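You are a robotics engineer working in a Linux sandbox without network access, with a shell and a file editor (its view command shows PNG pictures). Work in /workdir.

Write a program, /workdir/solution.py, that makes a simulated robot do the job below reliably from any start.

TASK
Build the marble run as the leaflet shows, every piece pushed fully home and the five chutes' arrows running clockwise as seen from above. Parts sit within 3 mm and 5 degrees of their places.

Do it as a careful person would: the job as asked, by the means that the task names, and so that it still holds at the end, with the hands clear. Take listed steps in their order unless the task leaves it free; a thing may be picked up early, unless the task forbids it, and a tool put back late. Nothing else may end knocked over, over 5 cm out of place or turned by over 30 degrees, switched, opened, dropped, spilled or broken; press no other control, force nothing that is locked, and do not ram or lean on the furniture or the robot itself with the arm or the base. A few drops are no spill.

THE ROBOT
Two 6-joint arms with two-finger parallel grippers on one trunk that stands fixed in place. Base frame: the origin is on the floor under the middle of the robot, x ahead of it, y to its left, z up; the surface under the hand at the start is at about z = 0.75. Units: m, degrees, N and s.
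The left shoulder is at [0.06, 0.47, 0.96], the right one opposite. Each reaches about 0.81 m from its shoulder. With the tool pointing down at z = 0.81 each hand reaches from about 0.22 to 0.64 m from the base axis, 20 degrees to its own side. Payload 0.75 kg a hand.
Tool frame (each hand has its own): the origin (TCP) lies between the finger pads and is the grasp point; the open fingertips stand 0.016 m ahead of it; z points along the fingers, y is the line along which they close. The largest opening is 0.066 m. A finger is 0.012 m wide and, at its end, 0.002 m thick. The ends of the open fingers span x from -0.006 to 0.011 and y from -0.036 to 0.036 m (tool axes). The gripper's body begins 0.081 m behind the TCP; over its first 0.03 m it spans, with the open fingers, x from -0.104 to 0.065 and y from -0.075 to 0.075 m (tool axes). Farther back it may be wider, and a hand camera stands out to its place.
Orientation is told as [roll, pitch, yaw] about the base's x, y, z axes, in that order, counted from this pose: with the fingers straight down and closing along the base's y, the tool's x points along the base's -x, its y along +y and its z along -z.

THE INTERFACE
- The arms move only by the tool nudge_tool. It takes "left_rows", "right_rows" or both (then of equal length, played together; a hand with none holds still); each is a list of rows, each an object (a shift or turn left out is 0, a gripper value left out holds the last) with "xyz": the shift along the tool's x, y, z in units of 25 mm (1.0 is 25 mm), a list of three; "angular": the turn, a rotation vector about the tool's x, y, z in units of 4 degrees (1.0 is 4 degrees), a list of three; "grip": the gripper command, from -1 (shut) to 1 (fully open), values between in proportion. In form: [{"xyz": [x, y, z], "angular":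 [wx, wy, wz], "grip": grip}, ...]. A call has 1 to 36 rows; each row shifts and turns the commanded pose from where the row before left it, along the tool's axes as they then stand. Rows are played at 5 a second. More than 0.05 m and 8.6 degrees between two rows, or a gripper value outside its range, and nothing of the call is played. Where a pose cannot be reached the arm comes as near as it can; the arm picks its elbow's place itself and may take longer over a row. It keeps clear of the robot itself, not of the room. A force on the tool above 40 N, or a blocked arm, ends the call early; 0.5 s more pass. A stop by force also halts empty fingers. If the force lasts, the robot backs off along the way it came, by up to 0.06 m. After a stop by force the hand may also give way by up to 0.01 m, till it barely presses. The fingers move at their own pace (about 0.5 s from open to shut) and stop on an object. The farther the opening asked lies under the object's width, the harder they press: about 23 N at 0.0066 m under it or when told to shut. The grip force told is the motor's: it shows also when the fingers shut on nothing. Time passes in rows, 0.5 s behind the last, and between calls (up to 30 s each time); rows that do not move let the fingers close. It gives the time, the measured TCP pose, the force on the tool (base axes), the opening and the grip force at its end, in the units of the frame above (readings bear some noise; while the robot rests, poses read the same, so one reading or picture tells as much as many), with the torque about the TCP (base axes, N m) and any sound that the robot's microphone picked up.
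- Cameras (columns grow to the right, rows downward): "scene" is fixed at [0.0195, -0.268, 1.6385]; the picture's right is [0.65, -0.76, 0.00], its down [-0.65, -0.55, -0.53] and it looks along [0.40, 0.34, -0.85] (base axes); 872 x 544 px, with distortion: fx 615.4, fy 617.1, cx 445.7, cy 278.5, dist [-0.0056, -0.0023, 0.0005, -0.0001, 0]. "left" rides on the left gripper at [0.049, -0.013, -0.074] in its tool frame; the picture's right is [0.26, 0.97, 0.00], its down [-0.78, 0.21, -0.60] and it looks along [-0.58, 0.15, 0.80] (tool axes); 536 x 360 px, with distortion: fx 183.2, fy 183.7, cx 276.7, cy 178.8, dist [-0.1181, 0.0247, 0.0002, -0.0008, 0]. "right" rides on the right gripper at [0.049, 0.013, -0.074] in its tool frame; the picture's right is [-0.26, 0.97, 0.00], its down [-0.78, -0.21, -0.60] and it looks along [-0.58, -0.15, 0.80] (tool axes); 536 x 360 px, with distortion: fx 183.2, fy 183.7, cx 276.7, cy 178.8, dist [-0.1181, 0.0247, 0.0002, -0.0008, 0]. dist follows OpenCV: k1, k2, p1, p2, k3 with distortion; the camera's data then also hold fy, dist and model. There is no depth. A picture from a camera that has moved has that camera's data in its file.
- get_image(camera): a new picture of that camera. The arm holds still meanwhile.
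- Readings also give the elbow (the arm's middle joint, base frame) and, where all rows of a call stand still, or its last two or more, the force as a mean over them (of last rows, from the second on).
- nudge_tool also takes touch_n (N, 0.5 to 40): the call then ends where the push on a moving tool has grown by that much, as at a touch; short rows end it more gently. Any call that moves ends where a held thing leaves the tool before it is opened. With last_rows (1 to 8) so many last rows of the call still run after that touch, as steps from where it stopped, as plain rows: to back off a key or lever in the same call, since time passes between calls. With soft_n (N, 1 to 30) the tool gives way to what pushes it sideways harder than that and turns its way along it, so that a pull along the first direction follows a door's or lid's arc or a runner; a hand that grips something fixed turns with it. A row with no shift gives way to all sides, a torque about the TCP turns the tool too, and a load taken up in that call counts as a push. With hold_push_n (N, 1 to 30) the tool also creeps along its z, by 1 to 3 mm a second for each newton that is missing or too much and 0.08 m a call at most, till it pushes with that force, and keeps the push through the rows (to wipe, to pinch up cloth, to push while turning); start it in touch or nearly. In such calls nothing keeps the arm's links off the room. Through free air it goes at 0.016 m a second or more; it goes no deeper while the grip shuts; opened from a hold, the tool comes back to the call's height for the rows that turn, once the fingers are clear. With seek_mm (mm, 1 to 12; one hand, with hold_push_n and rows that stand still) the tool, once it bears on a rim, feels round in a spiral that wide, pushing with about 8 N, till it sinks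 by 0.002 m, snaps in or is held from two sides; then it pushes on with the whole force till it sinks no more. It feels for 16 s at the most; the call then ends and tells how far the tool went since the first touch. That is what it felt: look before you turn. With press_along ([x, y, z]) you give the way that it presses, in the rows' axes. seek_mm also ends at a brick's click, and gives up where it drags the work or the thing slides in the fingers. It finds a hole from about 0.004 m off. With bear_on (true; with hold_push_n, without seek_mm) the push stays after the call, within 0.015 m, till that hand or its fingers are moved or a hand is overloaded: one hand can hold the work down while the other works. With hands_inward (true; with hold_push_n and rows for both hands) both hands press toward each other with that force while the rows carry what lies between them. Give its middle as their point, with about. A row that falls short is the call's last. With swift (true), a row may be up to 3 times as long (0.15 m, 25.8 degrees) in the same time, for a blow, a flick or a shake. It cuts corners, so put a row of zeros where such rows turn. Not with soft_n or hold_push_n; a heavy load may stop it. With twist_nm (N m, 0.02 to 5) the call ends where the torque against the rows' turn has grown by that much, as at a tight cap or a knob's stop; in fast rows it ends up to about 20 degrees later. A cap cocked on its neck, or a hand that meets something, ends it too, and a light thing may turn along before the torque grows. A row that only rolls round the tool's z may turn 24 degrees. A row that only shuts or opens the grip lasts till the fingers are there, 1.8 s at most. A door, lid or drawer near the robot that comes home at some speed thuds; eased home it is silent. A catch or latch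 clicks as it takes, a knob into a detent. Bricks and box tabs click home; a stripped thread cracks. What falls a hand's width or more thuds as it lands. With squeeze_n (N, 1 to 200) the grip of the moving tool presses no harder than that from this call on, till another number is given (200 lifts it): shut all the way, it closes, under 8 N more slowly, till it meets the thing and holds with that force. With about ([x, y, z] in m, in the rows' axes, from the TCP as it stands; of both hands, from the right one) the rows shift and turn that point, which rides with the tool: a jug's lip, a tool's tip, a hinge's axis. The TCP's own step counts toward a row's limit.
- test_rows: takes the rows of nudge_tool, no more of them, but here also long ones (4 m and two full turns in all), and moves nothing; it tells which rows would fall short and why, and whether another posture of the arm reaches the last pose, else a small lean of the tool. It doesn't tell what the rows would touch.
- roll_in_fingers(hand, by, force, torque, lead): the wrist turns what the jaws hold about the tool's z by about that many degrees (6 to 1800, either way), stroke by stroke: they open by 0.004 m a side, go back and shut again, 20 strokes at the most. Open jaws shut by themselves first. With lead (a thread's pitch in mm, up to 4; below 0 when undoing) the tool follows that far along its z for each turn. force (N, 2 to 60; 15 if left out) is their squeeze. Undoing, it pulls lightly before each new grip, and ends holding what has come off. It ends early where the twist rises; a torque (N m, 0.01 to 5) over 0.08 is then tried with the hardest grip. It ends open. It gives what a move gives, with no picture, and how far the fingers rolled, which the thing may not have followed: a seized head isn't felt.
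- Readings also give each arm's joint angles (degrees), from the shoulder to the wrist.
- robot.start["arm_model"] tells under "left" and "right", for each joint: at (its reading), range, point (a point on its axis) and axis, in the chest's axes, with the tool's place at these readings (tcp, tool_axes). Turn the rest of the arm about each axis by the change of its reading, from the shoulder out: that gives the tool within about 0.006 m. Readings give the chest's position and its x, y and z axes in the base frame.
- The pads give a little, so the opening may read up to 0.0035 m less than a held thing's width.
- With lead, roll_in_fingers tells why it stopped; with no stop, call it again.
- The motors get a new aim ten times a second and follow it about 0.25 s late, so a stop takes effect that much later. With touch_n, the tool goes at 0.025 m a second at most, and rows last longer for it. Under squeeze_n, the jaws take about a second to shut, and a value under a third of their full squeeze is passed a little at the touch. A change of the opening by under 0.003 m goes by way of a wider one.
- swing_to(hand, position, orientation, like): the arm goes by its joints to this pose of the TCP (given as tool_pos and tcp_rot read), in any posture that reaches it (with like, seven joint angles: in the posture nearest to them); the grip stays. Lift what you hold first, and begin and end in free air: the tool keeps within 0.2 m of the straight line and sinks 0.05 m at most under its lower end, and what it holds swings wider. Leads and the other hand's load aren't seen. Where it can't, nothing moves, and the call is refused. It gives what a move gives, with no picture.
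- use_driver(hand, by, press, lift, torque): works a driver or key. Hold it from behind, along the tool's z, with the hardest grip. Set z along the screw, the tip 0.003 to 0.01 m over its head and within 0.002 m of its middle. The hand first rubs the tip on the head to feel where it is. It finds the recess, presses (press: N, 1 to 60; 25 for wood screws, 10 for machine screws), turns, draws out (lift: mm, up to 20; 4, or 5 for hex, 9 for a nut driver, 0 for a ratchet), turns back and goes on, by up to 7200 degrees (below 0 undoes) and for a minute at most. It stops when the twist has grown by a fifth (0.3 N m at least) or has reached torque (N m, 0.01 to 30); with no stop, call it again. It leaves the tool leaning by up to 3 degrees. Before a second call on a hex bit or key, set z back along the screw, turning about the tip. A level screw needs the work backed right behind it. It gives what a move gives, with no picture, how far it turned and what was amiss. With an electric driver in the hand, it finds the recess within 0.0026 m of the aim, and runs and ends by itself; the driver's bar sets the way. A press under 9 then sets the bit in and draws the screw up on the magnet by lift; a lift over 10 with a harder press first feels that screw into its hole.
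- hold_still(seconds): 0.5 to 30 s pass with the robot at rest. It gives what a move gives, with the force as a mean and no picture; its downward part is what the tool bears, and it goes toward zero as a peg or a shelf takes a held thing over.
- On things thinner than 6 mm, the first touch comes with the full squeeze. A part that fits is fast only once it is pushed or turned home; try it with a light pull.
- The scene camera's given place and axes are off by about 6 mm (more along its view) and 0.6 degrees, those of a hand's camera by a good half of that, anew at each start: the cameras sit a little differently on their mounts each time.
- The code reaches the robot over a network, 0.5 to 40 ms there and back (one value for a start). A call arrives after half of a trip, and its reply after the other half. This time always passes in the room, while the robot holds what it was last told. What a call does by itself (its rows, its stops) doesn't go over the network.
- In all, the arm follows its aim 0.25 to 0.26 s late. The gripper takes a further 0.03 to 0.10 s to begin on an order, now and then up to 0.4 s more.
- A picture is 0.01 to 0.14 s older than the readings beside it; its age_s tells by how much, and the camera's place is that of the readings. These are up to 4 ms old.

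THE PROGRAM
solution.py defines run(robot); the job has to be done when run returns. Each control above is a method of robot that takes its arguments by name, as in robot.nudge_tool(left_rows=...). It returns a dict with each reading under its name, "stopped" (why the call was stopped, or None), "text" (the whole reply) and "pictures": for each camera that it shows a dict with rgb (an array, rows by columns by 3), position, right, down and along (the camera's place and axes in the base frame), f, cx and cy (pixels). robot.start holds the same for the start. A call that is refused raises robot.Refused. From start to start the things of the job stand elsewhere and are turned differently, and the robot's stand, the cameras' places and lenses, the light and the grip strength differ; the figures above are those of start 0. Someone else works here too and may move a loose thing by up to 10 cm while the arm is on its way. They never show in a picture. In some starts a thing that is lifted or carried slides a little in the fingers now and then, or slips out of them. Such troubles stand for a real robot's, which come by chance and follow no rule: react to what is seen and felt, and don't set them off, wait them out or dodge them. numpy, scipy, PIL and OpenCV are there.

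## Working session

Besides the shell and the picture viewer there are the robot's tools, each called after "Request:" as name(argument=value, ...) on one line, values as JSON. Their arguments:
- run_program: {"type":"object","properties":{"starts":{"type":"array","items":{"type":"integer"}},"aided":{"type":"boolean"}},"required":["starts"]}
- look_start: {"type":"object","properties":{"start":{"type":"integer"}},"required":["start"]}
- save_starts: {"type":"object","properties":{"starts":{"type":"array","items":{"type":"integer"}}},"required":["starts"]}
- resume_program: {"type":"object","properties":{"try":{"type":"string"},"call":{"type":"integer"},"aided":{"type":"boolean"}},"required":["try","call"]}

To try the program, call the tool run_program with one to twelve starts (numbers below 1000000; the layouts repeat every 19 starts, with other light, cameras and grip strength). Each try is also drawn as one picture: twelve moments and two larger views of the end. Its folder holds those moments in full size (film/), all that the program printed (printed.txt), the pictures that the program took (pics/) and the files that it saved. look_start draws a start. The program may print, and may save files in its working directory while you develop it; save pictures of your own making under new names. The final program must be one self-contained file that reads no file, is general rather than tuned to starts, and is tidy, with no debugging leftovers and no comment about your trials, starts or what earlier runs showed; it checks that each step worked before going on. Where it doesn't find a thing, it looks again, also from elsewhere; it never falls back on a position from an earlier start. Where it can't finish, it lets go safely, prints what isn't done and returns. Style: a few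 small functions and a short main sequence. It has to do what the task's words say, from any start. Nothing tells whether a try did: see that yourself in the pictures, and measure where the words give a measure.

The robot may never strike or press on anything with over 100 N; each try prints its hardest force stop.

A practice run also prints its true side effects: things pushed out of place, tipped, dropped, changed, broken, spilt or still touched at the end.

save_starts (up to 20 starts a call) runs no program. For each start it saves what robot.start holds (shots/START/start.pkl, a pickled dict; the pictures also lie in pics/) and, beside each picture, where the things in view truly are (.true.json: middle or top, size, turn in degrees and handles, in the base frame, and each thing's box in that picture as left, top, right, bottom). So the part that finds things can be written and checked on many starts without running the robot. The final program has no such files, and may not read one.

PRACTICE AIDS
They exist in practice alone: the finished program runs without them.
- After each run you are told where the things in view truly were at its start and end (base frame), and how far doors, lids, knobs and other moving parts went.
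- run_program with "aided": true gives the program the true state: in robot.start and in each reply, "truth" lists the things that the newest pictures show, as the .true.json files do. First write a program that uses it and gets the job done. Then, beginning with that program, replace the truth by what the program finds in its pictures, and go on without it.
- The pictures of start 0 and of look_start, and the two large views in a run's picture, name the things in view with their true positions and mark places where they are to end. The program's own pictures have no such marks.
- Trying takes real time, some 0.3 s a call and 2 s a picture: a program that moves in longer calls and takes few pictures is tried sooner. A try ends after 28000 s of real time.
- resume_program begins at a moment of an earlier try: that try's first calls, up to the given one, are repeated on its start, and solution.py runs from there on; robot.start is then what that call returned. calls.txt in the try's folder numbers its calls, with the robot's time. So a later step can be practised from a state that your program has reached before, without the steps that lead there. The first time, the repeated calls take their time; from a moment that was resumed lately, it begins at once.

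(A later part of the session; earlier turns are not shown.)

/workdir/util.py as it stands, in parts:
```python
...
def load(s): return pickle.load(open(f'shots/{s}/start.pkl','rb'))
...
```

View /workdir/v/top0.png

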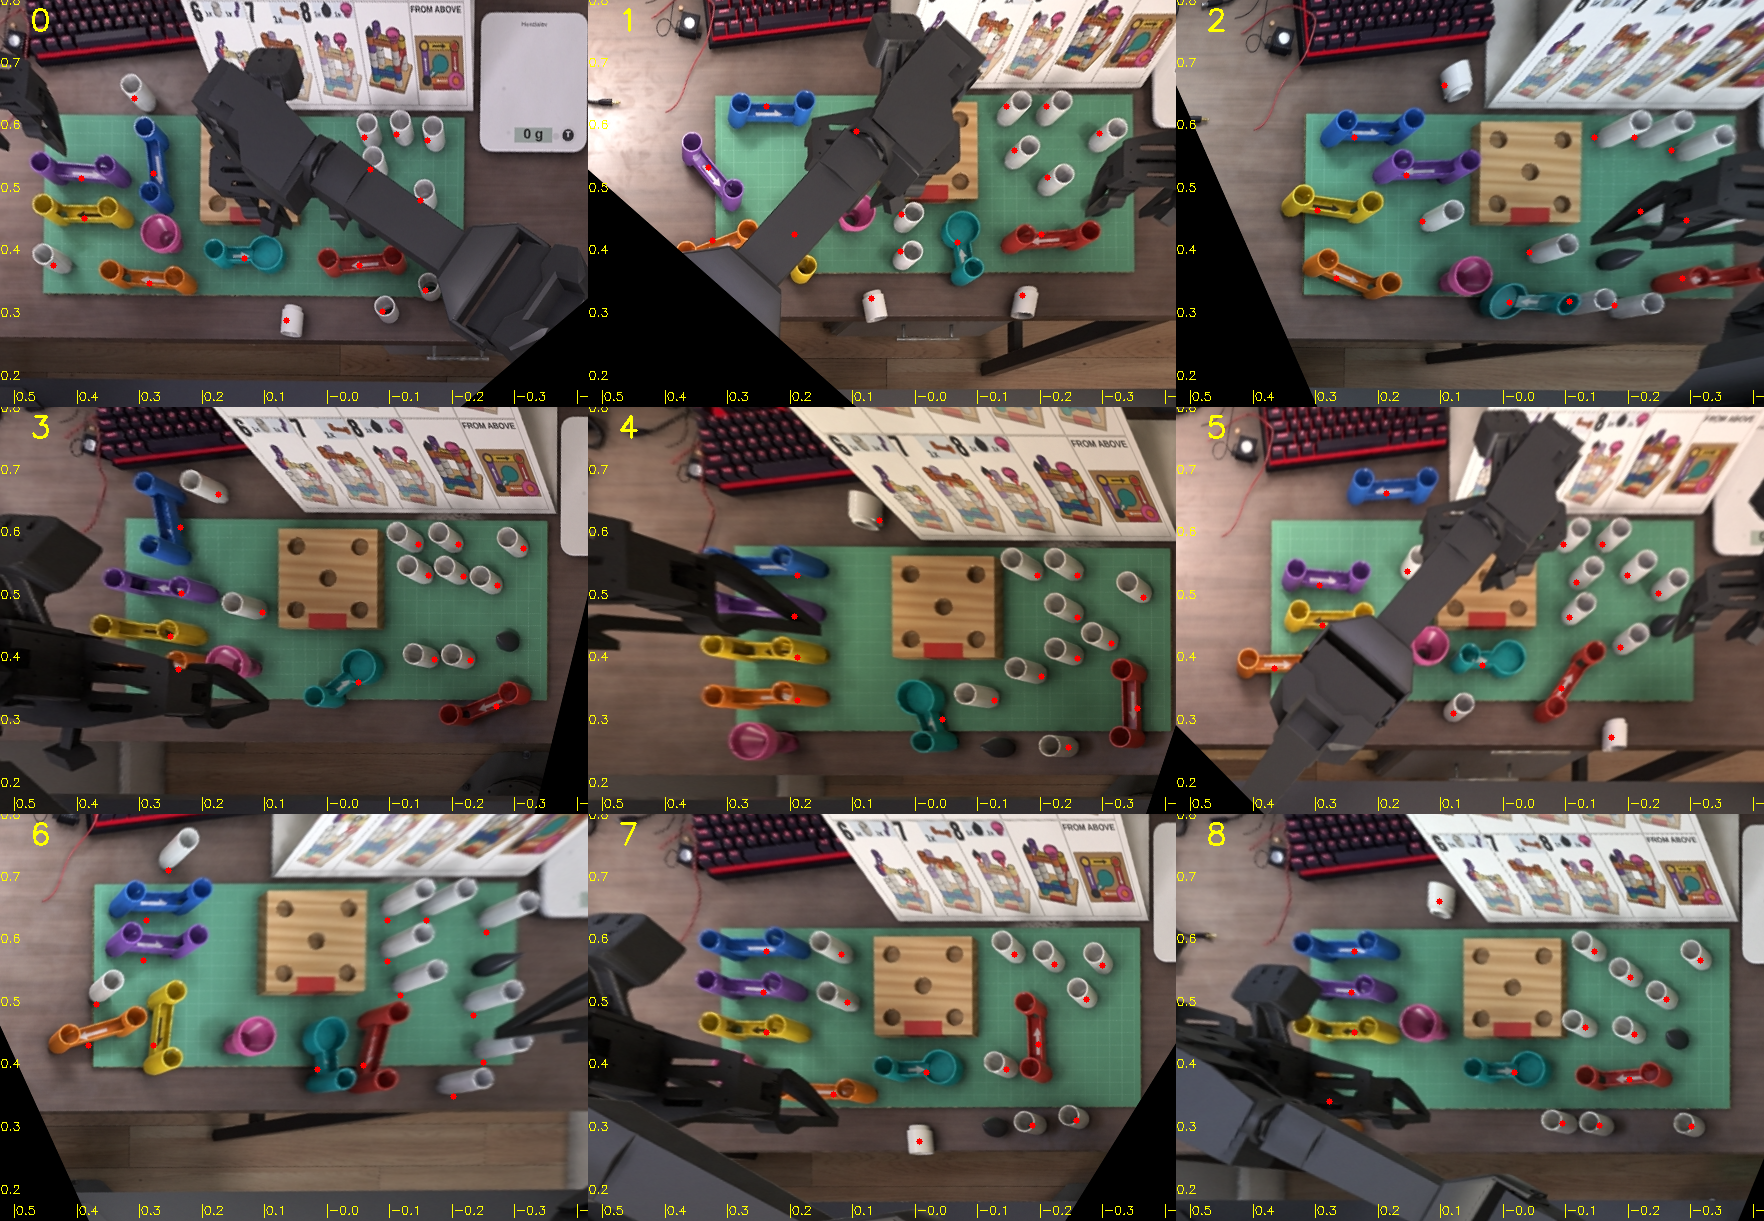

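View /workdir/v/top1.png

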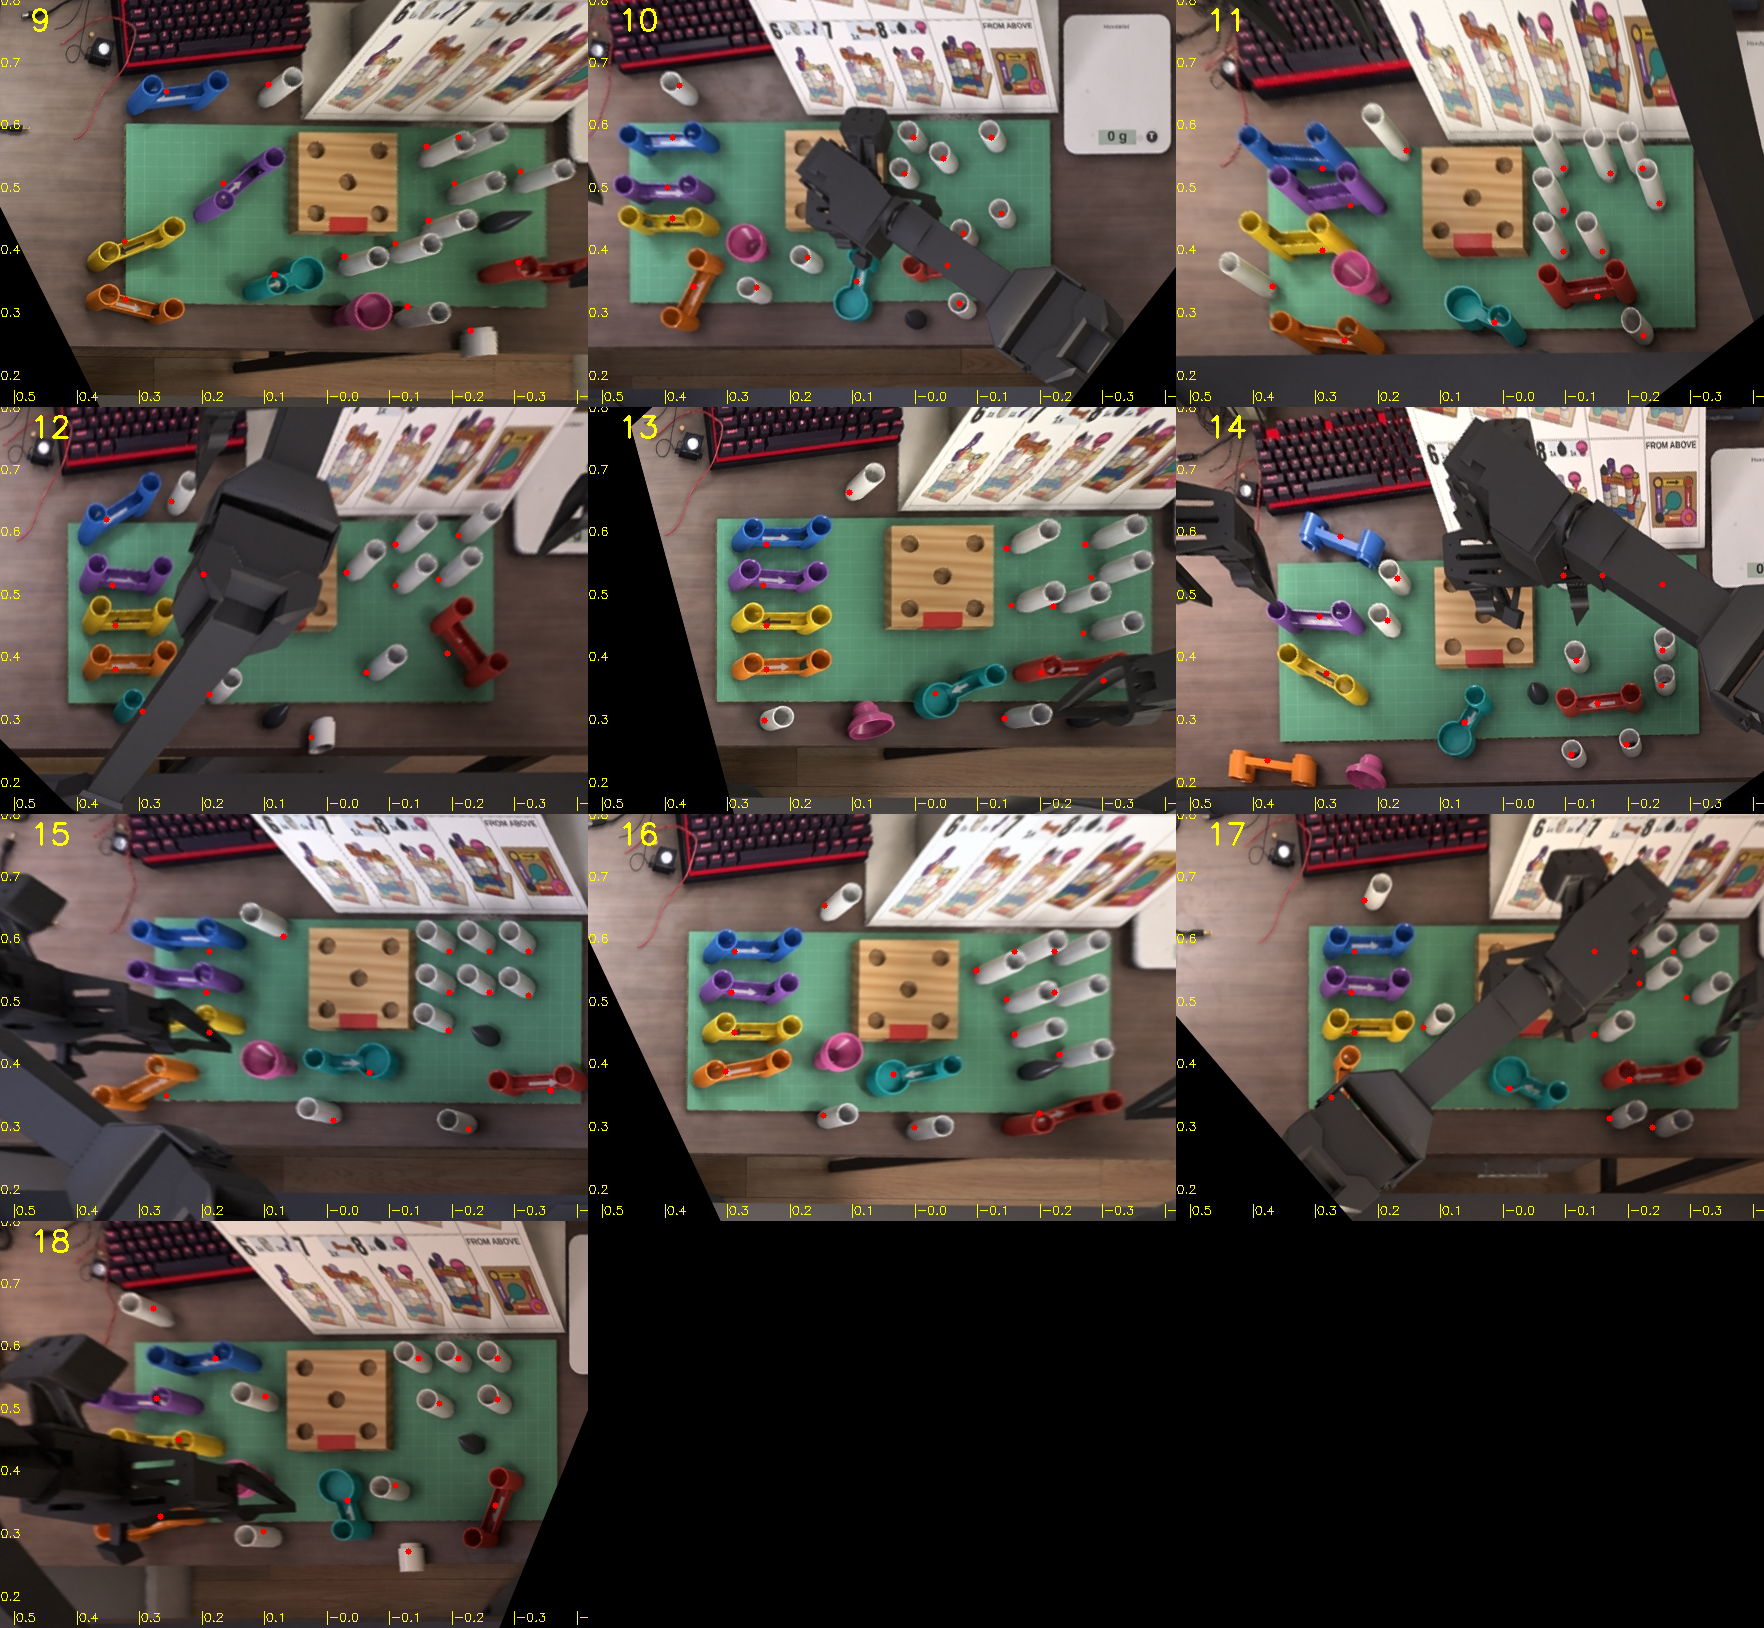

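```bash
cd /workdir && cat > solution.py <<'E'
import numpy as np, pickle, os, sys, time
from scipy.spatial.transform import Rotation as Rot
R0=np.diag([-1.,1,-1])
SH={'left':np.array([.06,.47,.96]),'right':np.array([.06,-.47,.96])}
def toolR(az,tilt,roll=0):
    return (Rot.from_euler('z',az,degrees=True)*Rot.from_euler('y',-tilt,degrees=True)).as_matrix()@R0@Rot.from_euler('z',roll,degrees=True).as_matrix()
def rpy(R): return Rot.from_matrix(R@R0.T).as_euler('xyz',degrees=True)
def run(robot):
    print(os.getcwd(), os.listdir('.'), os.cpu_count())
    log=[]
    def rec(tag,r,h):
        log.append((tag,r))
        print(tag,round(time.time()-t0,1),r.get('time_s'),r.get(h+'_tool_pos'),r.get(h+'_tcp_rot'),r.get(h+'_wrist_force'),r.get(h+'_joint angles'),r['stopped'],list(r.get('pictures',{})))
    t0=time.time()
    def go(h,p,tilt,az=None,roll=0):
        d=np.array(p)-SH[h]
        if az is None: az=np.degrees(np.arctan2(d[1],d[0]))
        o=rpy(toolR(az,tilt,roll))
        try:
            r=robot.swing_to(hand=h,position=list(map(float,p)),orientation=list(map(float,o)))
        except robot.Refused as e:
            print('refused',p,e); return
        rec(f'swing {h} {p} {o.round(1)}',r,h)
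        r=robot.get_image(camera=h); rec('img '+h,r,h)
        return r
    r=robot.nudge_tool(left_rows=[{'xyz':[0,0,0]}]); rec('zero',r,'left'); print(r['text'])
    for i in range(3):
        r=robot.nudge_tool(left_rows=[{'xyz':[0,0,0]}]); rec('zero',r,'left')
    for i in range(6):
        r=robot.nudge_tool(left_rows=[{'xyz':[0,0.04,0]}]); rec('y1',r,'left')
    for i in range(6):
        r=robot.nudge_tool(left_rows=[{'xyz':[0,0,0.08]}]); rec('z2',r,'left')
    for i in range(8):
        r=robot.nudge_tool(left_rows=[{'xyz':[0,0,-0.08]}]); rec('z-2',r,'left')
    r=go('left',[0.347,0.281,0.84],0); print(r['text'])
    go('left',[0.40,0.27,0.84],30)
    go('left',[0.42,0.14,0.84],20)
    go('left',[0.52,0.14,0.86],20)
    go('left',[0.45,0.40,0.84],30)
    go('left',[0.35,0.5,1.0],0)
    go('right',[0.30,0.06,0.83],20)
    go('right',[0.38,-0.06,0.83],20,0)
    go('right',[0.44,-0.07,0.83],30)
    go('right',[0.50,-0.15,0.83],35)
    go('right',[0.58,-0.1,0.95],35,0)
    go('right',[0.35,-0.45,1.0],0)
    rec('scene',robot.get_image(camera='scene'),'left')
    pickle.dump(log,open('log.pkl','wb'))
E
```

```text
(no output)
```

Request:
run_program(starts=[0], aided=true)

```text
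start 0: the program ran to its end; ended at 36 s after 49 calls; force stops 0; side effects: none; picture: runs/004_start0/film.png
truly, at the start (base frame, m): finish dish middle [0.387, 0.129, 0.778], turned -87.0 degrees; blue chute middle [0.522, 0.275, 0.778], turned -175.0 degrees; red chute middle [0.375, -0.055, 0.778], turned 93.0 degrees; yellow chute middle [0.45, 0.385, 0.778], turned 88.0 degrees; purple chute middle [0.515, 0.39, 0.778], turned -92.0 degrees; orange chute middle [0.347, 0.281, 0.778], turned 85.0 degrees; column tube middle [0.585, -0.114, 0.778], turned -174.0 degrees; column tube middle [0.58, -0.063, 0.778], turned -90.0 degrees; column tube middle [0.576, -0.164, 0.778], turned 97.0 degrees; column tube middle [0.479, -0.152, 0.778], turned 91.0 degrees; column tube middle [0.336, -0.16, 0.778], turned -40.0 degrees; column tube middle [0.287, 0.061, 0.765], turned -95.0 degrees; column tube middle [0.302, -0.092, 0.772], turned 35.0 degrees; column tube middle [0.529, -0.073, 0.778], turned 1.0 degrees; column tube middle [0.642, 0.305, 0.772], turned -71.0 degrees; column tube middle [0.375, 0.434, 0.778], turned -73.0 degrees
truly, at the end (base frame, m): finish dish middle [0.387, 0.129, 0.778], turned -87.0 degrees; blue chute middle [0.522, 0.275, 0.778], turned -175.0 degrees; red chute middle [0.403, -0.072, 0.778], turned 80.0 degrees; yellow chute middle [0.45, 0.385, 0.778], turned 88.0 degrees; purple chute middle [0.515, 0.39, 0.778], turned -92.0 degrees; orange chute middle [0.347, 0.281, 0.778], turned 85.0 degrees; column tube middle [0.585, -0.114, 0.778], turned -174.0 degrees; column tube middle [0.58, -0.063, 0.778], turned -90.0 degrees; column tube middle [0.576, -0.164, 0.778], turned 97.0 degrees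; column tube middle [0.338, -0.324, 0.766], turned 32.0 degrees; column tube middle [0.336, -0.16, 0.778], turned -40.0 degrees; column tube middle [0.287, 0.061, 0.765], turned -95.0 degrees; column tube middle [0.302, -0.092, 0.772], turned 35.0 degrees; column tube middle [0.529, -0.073, 0.778], turned 1.0 degrees; column tube middle [0.642, 0.305, 0.772], turned -71.0 degrees; column tube middle [0.375, 0.434, 0.778], turned -73.0 degrees
0.4, 0.27, 0.84] [  0.  -30.  -30.5] 21.8 20.4 [0.3959, 0.2706, 0.8301] [0.0, -28.4, -30.5] [4.6, -2.8, -3.0] [30.7, 10.5, 0.0, 132.0, -0.3, 9.2, 0.4] None []
img left 23.4 None None None None None None ['left']
swing left [0.42, 0.14, 0.84] [  0.  -20.  -42.5] 24.7 21.7 [0.4154, 0.1437, 0.833] [0.1, -19.2, -42.5] [-2.9, 3.8, 0.7] [42.6, 25.0, 0.0, 103.1, -0.2, 32.8, 0.2] None []
img left 25.6 None None None None None None ['left']
swing left [0.52, 0.14, 0.86] [  0.  -20.  -35.7] 26.6 22.9 [0.5155, 0.1439, 0.8515] [0.0, -19.0, -35.8] [-5.2, 5.0, 0.7] [35.6, 35.8, 0.0, 79.4, 0.2, 45.8, -0.4] None []
img left 27.4 None None None None None None ['left']
swing left [0.45, 0.4, 0.84] [ -0.  -30.  -10.2] 28.8 24.7 [0.4469, 0.3998, 0.8304] [-0.1, -28.4, -10.4] [4.7, -0.6, -3.2] [10.2, 10.9, 0.0, 131.4, 1.1, 9.4, -1.3] None []
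img left 30.0 None None None None None None ['left']
swing left [0.35, 0.5, 1.0] [0.  0.  5.9] 31.8 26.8 [0.3475, 0.4991, 0.9896] [0.0, 1.5, 5.7] [0.9, -0.4, -3.7] [-5.8, -10.5, 0.0, 115.2, 0.0, 76.8, -0.2] None []
img left 33.5 None None None None None None ['left']
swing right [0.3, 0.06, 0.83] [  0.  -20.   65.6] 35.3 28.4 [0.2993, 0.0579, 0.8252] [0.2, -19.5, 65.3] [0.8, 0.2, 1.9] [65.6, 41.6, 0.0, 74.4, 0.1, 44.6, 0.2] None []
img right 36.7 None None None None None None ['right']
swing right [0.38, -0.06, 0.83] [  0. -20.   0.] 39.1 30.1 [0.3762, -0.0634, 0.8113] [-1.7, -18.6, 0.9] [4.0, 6.2, -2.9] [58.5, 37.5, 0.0, 85.0, -21.5, 50.8, 70.6] None []
img right 40.0 None None None None None None ['right']
swing right [0.44, -0.07, 0.83] [  0.  -30.   46.5] 44.1 31.8 [0.4346, -0.0735, 0.8099] [0.0, -27.4, 46.6] [5.1, 4.4, -3.0] [46.7, 34.4, 0.0, 94.0, -0.1, 24.1, 0.2] None []
img right 45.0 None None None None None None ['right']
swing right [0.5, -0.15, 0.83] [  0. -35.  36.] 46.4 32.7 [0.498, -0.1556, 0.8118] [-0.1, -32.5, 35.9] [5.0, 3.0, -3.1] [35.7, 32.1, 0.0, 100.2, 0.1, 15.2, -0.3] None []
img right 48.0 None None None None None None ['right']
swing right [0.58, -0.1, 0.95] [  0. -35.   0.] 50.7 34.5 [0.5777, -0.102, 0.939] [-0.8, -33.8, 0.4] [-7.0, -5.5, -0.4] [42.3, 43.9, 0.0, 51.7, -25.9, 61.0, 50.1] None []
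img right 51.8 None None None None None None ['right']
swing right [0.35, -0.45, 1.0] [0.  0.  3.9] 54.3 36.4 [0.3513, -0.4498, 0.9944] [-0.2, 1.0, 3.8] [4.6, 0.4, -0.3] [4.1, -10.4, 0.0, 114.3, -0.2, 77.2, 0.3] None []
img right 55.4 None None None None None None ['right']
scene 57.1 None None None None None None ['scene']
```

```bash
cd /workdir/runs/004_start0 && ls . pics && head -90 printed.txt | cut -c1-260; head -5 calls.txt
```

```text
.:
calls.txt
film
film.png
log.pkl
pics
printed.txt
solution.py

pics:
000_left.json
000_left.png
000_right.json
000_right.png
000_scene.json
000_scene.png
029_left.json
029_left.png
032_left.json
032_left.png
034_left.json
034_left.png
036_left.json
036_left.png
038_left.json
038_left.png
041_left.json
041_left.png
043_right.json
043_right.png
045_right.json
045_right.png
047_right.json
047_right.png
050_right.json
050_right.png
052_right.json
052_right.png
054_right.json
054_right.png
055_scene.json
055_scene.png
/workdir/runs/004_start0 ['.link', 'solution.py', 'printed.txt', 'pics'] 2
zero 0.7 0.7 [0.4307, 0.2922, 0.9901] [0.4, 0.8, -0.2] [0.8, -0.5, -0.3] [25.6, 11.7, 0.0, 88.3, 0.0, 80.9, 25.4] None []
time_s: 0.7
left_tool_pos: [0.4307, 0.2922, 0.9901]
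left_tcp_rot: [0.4, 0.8, -0.2]
left_wrist_force: [0.8, -0.5, -0.3]
left_mean force: [0.98, -0.6, 0.34]
left_torque: [0.01, 0.03, -0.01]
left_gripper_width: 0.0659
left_grasp_force: 0.0
left_joint angles: [25.6, 11.7, 0.0, 88.3, 0.0, 80.9, 25.4]
left_elbow: [0.166, 0.4188, 1.2434]
right_tool_pos: [0.3505, -0.0358, 0.967]
right_tcp_rot: [-0.7, 0.5, 0.2]
right_wrist_force: [2.4, 5.1, 1.8]
right_mean force: [1.28, 2.61, 0.73]
right_torque: [-0.12, 0.03, -0.02]
right_gripper_width: 0.0661
right_grasp_force: 0.0
right_joint angles: [56.2, 36.3, 0.0, 53.7, 0.0, 90.9, 55.9]
right_elbow: [0.1865, -0.2847, 1.1654]
left joints allow a turn about the tool's z of: [200.0, -150.0]
chest position: [0.0, 0.0002, 0.96]
chest axes: [[1.0, 0.0, 0.0], [0.0, 1.0, 0.0], [0.0, 0.0, 1.0]]
zero 1.3 1.5 [0.4307, 0.2922, 0.9901] [0.4, 0.8, -0.2] [1.4, -0.3, 0.4] [25.6, 11.7, 0.0, 88.4, 0.0, 80.9, 25.4] None []
zero 1.9 2.2 [0.4307, 0.2923, 0.9901] [0.4, 0.8, -0.2] [0.3, -0.5, -0.5] [25.6, 11.7, 0.0, 88.4, 0.0, 80.9, 25.4] None []
zero 2.5 2.9 [0.4307, 0.2923, 0.99] [0.4, 0.8, -0.2] [0.4, -0.2, 0.6] [25.6, 11.7, 0.0, 88.4, 0.0, 80.9, 25.4] None []
y1 3.1 3.7 [0.4306, 0.2923, 0.99] [0.4, 0.8, -0.2] [0.7, -0.2, 1.0] [25.6, 11.7, 0.0, 88.4, 0.0, 80.9, 25.4] None []
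y1 3.6 4.4 [0.4307, 0.2923, 0.99] [0.4, 0.8, -0.2] [-0.7, -0.1, -2.1] [25.6, 11.7, 0.0, 88.4, 0.0, 80.9, 25.3] None []
y1 4.3 5.1 [0.4316, 0.2937, 0.9898] [0.4, 0.8, -0.2] [0.5, -1.2, 0.7] [25.4, 11.7, 0.0, 88.4, 0.0, 80.9, 25.1] None []
y1 5.7 5.8 [0.4319, 0.2947, 0.9899] [0.4, 0.8, -0.2] [3.9, -2.1, 0.8] [25.2, 11.7, 0.0, 88.4, 0.0, 80.9, 25.0] None []
y1 6.3 6.6 [0.4321, 0.2955, 0.9899] [0.4, 0.8, -0.2] [4.7, -1.1, 0.9] [25.1, 11.6, 0.0, 88.4, 0.0, 80.9, 24.9] None []
y1 6.9 7.3 [0.4324, 0.2967, 0.9895] [0.4, 0.9, -0.2] [4.3, -2.6, 1.3] [25.0, 11.6, 0.0, 88.4, 0.0, 80.9, 24.7] None []
z2 7.5 8.0 [0.4319, 0.2969, 0.9883] [0.5, 0.9, -0.2] [4.2, -2.6, 1.3] [25.0, 11.6, 0.0, 88.7, 0.0, 80.7, 24.7] None []
z2 8.1 8.8 [0.4319, 0.2968, 0.9859] [0.4, 0.8, -0.2] [4.1, -1.8, 1.4] [25.0, 11.6, 0.0, 89.1, 0.0, 80.2, 24.7] None []
z2 8.7 9.5 [0.4317, 0.2967, 0.9845] [0.4, 0.7, -0.2] [3.6, -1.7, 1.0] [25.0, 11.6, 0.0, 89.4, 0.0, 79.8, 24.7] None []
z2 9.4 10.2 [0.4319, 0.2969, 0.9833] [0.4, 0.7, -0.2] [3.4, -2.7, 2.3] [25.0, 11.6, 0.0, 89.7, 0.0, 79.6, 24.7] None []
z2 10.9 10.9 [0.4314, 0.2971, 0.9815] [0.4, 0.7, -0.2] [3.2, -0.8, 2.2] [25.0, 11.6, 0.0, 90.0, 0.0, 79.1, 24.7] None []
z2 11.5 11.7 [0.4313, 0.2971, 0.9796] [0.3, 0.7, -0.2] [2.6, -1.2, 1.9] [25.0, 11.6, 0.0, 90.4, 0.0, 78.8, 24.7] None []
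z-2 12.2 12.4 [0.4312, 0.2972, 0.9795] [0.3, 0.7, -0.2] [1.1, -0.8, -0.9] [25.0, 11.6, 0.0, 90.4, 0.0, 78.8, 24.7] None []
z-2 12.8 13.1 [0.4302, 0.2977, 0.9794] [0.5, 0.9, -0.2] [-0.5, -0.2, -1.3] [25.0, 11.6, 0.0, 90.4, 0.0, 79.1, 24.7] None []
z-2 13.5 13.8 [0.4295, 0.2981, 0.9799] [0.6, 1.2, -0.2] [-2.8, 0.5, -2.6] [25.0, 11.6, 0.0, 90.4, 0.0, 79.4, 24.7] None []
z-2 14.0 14.6 [0.4289, 0.2983, 0.9806] [0.7, 1.4, -0.2] [-1.8, 1.2, -2.8] [25.0, 11.6, 0.0, 90.2, 0.0, 79.7, 24.7] None []
z-2 14.7 15.3 [0.4291, 0.2983, 0.9823] [0.7, 1.4, -0.2] [-1.7, 1.2, -3.1] [25.0, 11.6, 0.0, 89.9, 0.0, 80.1, 24.7] None []
z-2 16.5 16.0 [0.4295, 0.2981, 0.9847] [0.7, 1.4, -0.2] [-2.3, 1.1, -3.4] [25.0, 11.6, 0.0, 89.5, 0.0, 80.6, 24.7] None []
z-2 17.3 16.8 [0.4297, 0.2982, 0.9864] [0.7, 1.4, -0.2] [-2.3, 1.8, -3.0] [25.0, 11.6, 0.0, 89.1, 0.0, 80.9, 24.7] None []
z-2 18.1 17.5 [0.4295, 0.2983, 0.9878] [0.7, 1.5, -0.2] [-2.3, 0.8, -2.4] [25.0, 11.6, 0.0, 88.9, 0.0, 81.3, 24.7] None []
swing left [0.347, 0.281, 0.84] [  0.    0.  -33.4] 19.5 18.9 [0.3468, 0.2823, 0.8391] [-0.1, 0.4, -33.1] [0.8, 0.2, 1.7] [33.2, 12.3, 0.0, 119.9, 0.1, 48.2, -0.1] None []
img left 20.5 None None None None None None ['left']
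taken
swing left [0.4, 0.27, 0.84] [  0.  -30.  -30.5] 21.8 20.4 [0.3959, 0.2706, 0.8301] [0.0, -28.4, -30.5] [4.6, -2.8, -3.0] [30.7, 10.5, 0.0, 132.0, -0.3, 9.2, 0.4] None []
img left 23.4 None None None None None None ['left']
swing left [0.42, 0.14, 0.84] [  0.  -20.  -42.5] 24.7 21.7 [0.4154, 0.1437, 0.833] [0.1, -19.2, -42.5] [-2.9, 3.8, 0.7] [42.6, 25.0, 0.0, 103.1, -0.2, 32.8, 0.2] None []
img left 25.6 None None None None None None ['left']
swing left [0.52, 0.14, 0.86] [  0.  -20.  -35.7] 26.6 22.9 [0.5155, 0.1439, 0.8515] [0.0, -19.0, -35.8] [-5.2, 5.0, 0.7] [35.6, 35.8, 0.0, 79.4, 0.2, 45.8, -0.4] None []
img left 27.4 None None None None None None ['left']
swing left [0.45, 0.4, 0.84] [ -0.  -30.  -10.2] 28.8 24.7 [0.4469, 0.3998, 0.8304] [-0.1, -28.4, -10.4] [4.7, -0.6, -3.2] [10.2, 10.9, 0.0, 131.4, 1.1, 9.4, -1.3] None []
img left 30.0 None None None None None None ['left']
swing left [0.35, 0.5, 1.0] [0.  0.  5.9] 31.8 26.8 [0.3475, 0.4991, 0.9896] [0.0, 1.5, 5.7] [0.9, -0.4, -3.7] [-5.8, -10.5, 0.0, 115.2, 0.0, 76.8, -0.2] None []
img left 33.5 None None None None None None ['left']
swing right [0.3, 0.06, 0.83] [  0.  -20.   65.6] 35.3 28.4 [0.2993, 0.0579, 0.8252] [0.2, -19.5, 65.3] [0.8, 0.2, 1.9] [65.6, 41.6, 0.0, 74.4, 0.1, 44.6, 0.2] None []
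img right 36.7 None None None None None None ['right']
swing right [0.38, -0.06, 0.83] [  0. -20.   0.] 39.1 30.1 [0.3762, -0.0634, 0.8113] [-1.7, -18.6, 0.9] [4.0, 6.2, -2.9] [58.5, 37.5, 0.0, 85.0, -21.5, 50.8, 70.6] None []
img right 40.0 None None None None None None ['right']
swing right [0.44, -0.07, 0.83] [  0.  -30.   46.5] 44.1 31.8 [0.4346, -0.0735, 0.8099] [0.0, -27.4, 46.6] [5.1, 4.4, -3.0] [46.7, 34.4, 0.0, 94.0, -0.1, 24.1, 0.2] None []
img right 45.0 None None None None None None ['right']
swing right [0.5, -0.15, 0.83] [  0. -35.  36.] 46.4 32.7 [0.498, -0.1556, 0.8118] [-0.1, -32.5, 35.9] [5.0, 3.0, -3.1] [35.7, 32.1, 0.0, 100.2, 0.1, 15.2, -0.3] None []
img right 48.0 None None None None None None ['right']
swing right [0.58, -0.1, 0.95] [  0. -35.   0.] 50.7 34.5 [0.5777, -0.102, 0.939] [-0.8, -33.8, 0.4] [-7.0, -5.5, -0.4] [42.3, 43.9, 0.0, 51.7, -25.9, 61.0, 50.1] None []
img right 51.8 None None None None None None ['right']
swing right [0.35, -0.45, 1.0] [0.  0.  3.9] 54.3 36.4 [0.3513, -0.4498, 0.9944] [-0.2, 1.0, 3.8] [4.6, 0.4, -0.3] [4.1, -10.4, 0.0, 114.3, -0.2, 77.2, 0.3] None []
img right 55.4 None None None None None None ['right']
scene 57.1 None None None None None None ['scene']
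1 0.7 s nudge_tool
2 1.5 s nudge_tool
3 2.2 s nudge_tool
4 2.9 s nudge_tool
5 3.7 s nudge_tool
```

```bash
cd /workdir && python3 -c "
import pickle,cv2,numpy as np
L=pickle.load(open('runs/004_start0/log.pkl','rb'))
ims=[list(r['pictures'].values())[0]['rgb'][:,:,::-1] for t,r in L if t.startswith('img')]
print(len(ims), [ (k, type(v)) for k,v in [r for t,r in L if t.startswith('img')][0].items()])
cv2.imwrite('v/a.png',np.vstack([np.hstack(ims[i:i+3]) for i in (0,3,6,9)]))
"
```

```text
12 [('stopped', <class 'NoneType'>), ('text', <class 'str'>), ('taken', <class 'str'>), ('truth', <class 'list'>), ('pictures', <class 'dict'>)]
```

View /workdir/v/a.png

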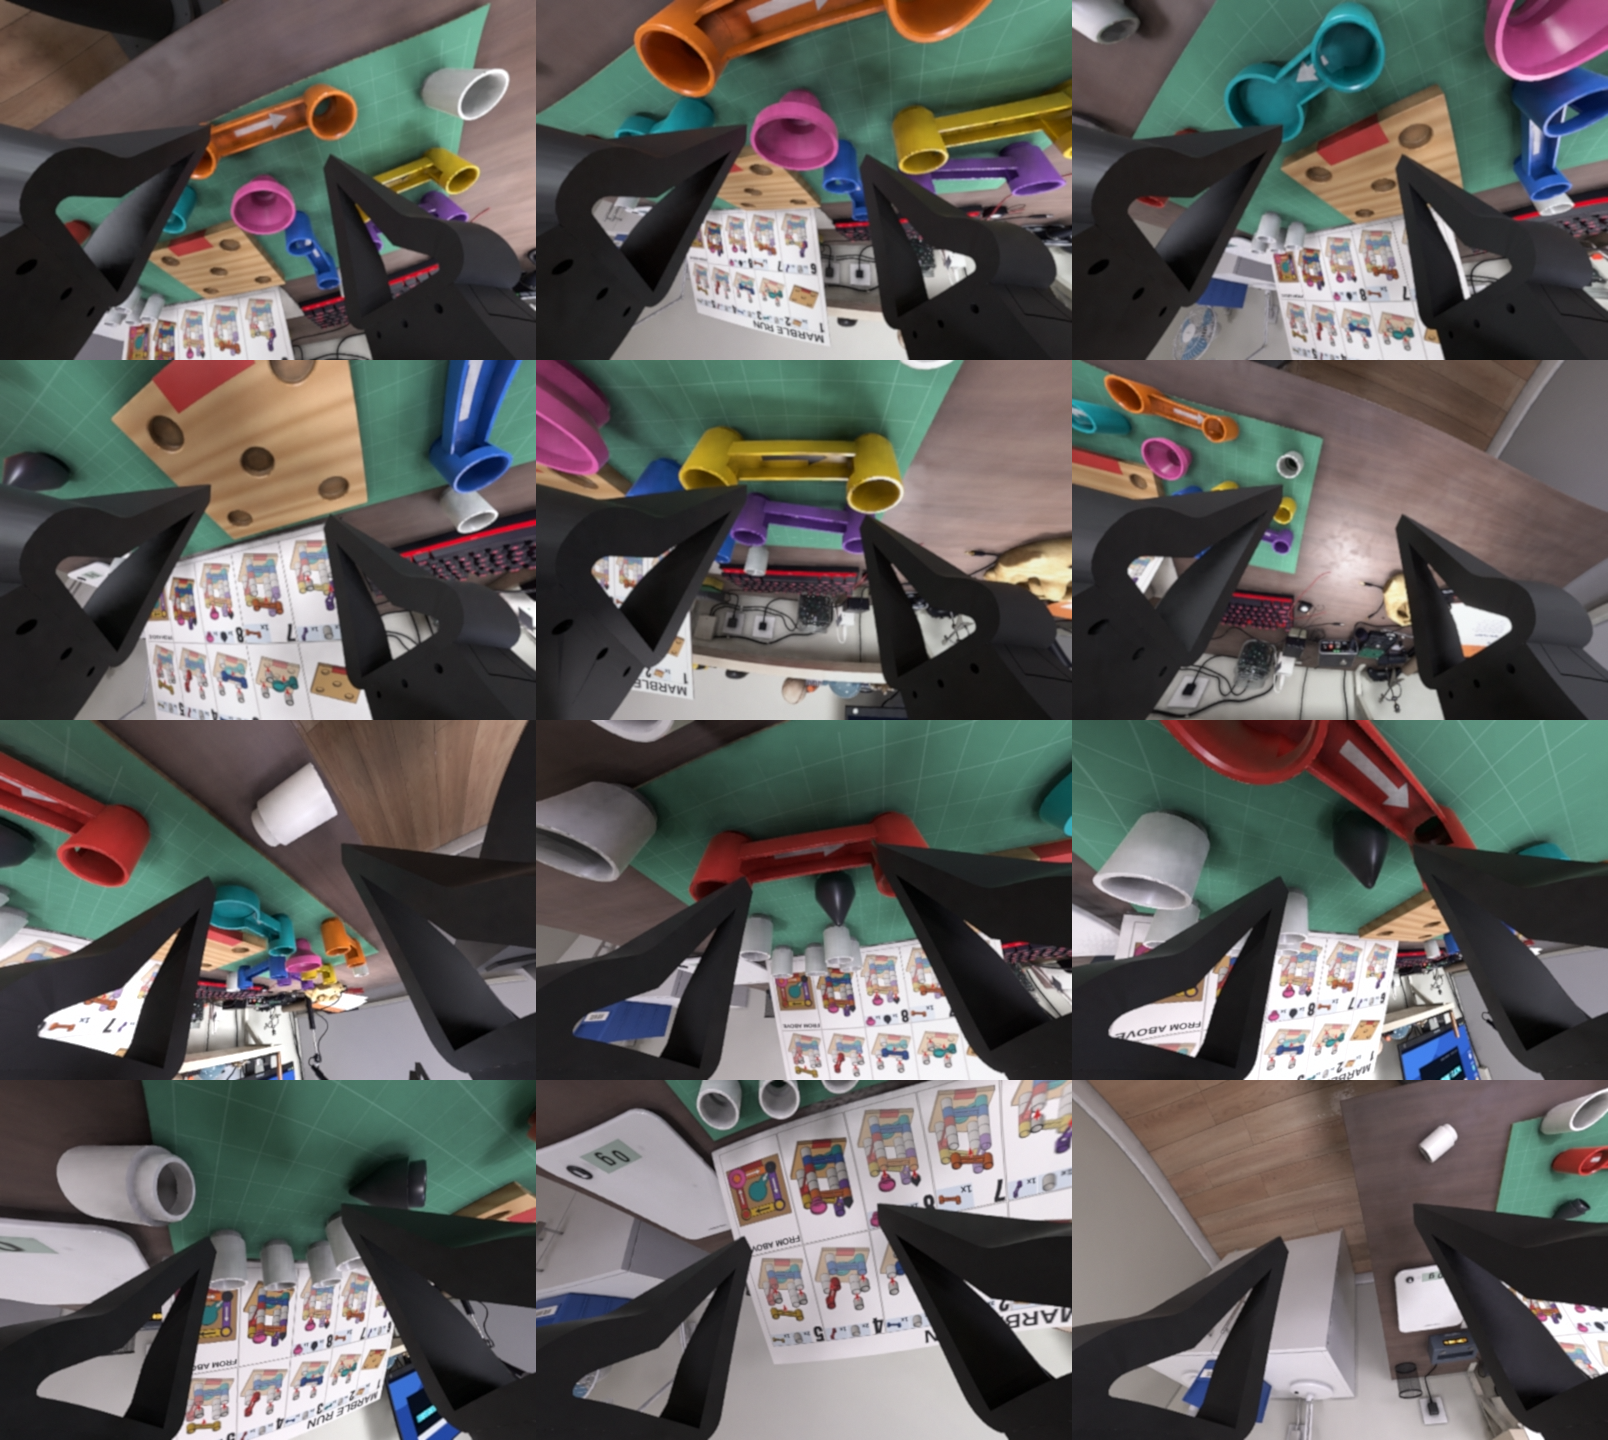

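```bash
cd /workdir && python3 -c "
import pickle,cv2,numpy as np
L=pickle.load(open('runs/004_start0/log.pkl','rb'))
ims=[list(r['pictures'].values())[0]['rgb'][:,:,::-1] for t,r in L if t.startswith('img')]
def c(i,x,y,w,h,W=800,H=400): return cv2.resize(ims[i][y:y+h,x:x+w][::-1,::-1],(W,H),interpolation=cv2.INTER_CUBIC)
a=np.vstack([np.hstack([c(4,130,50,260,130),c(0,170,80,200,100)]),np.hstack([c(2,100,0,300,150),c(6,230,30,120,120,400),c(9,50,40,150,150,400)]),np.hstack([c(1,200,80,120,120,400),c(9,335,50,100,100,400),c(8,230,70,110,110,400),c(6,40,70,120,120,400)])])
cv2.imwrite('v/a.png',(255*(a/255.)**0.75).astype(np.uint8))
"
```

```text
(no output)
```

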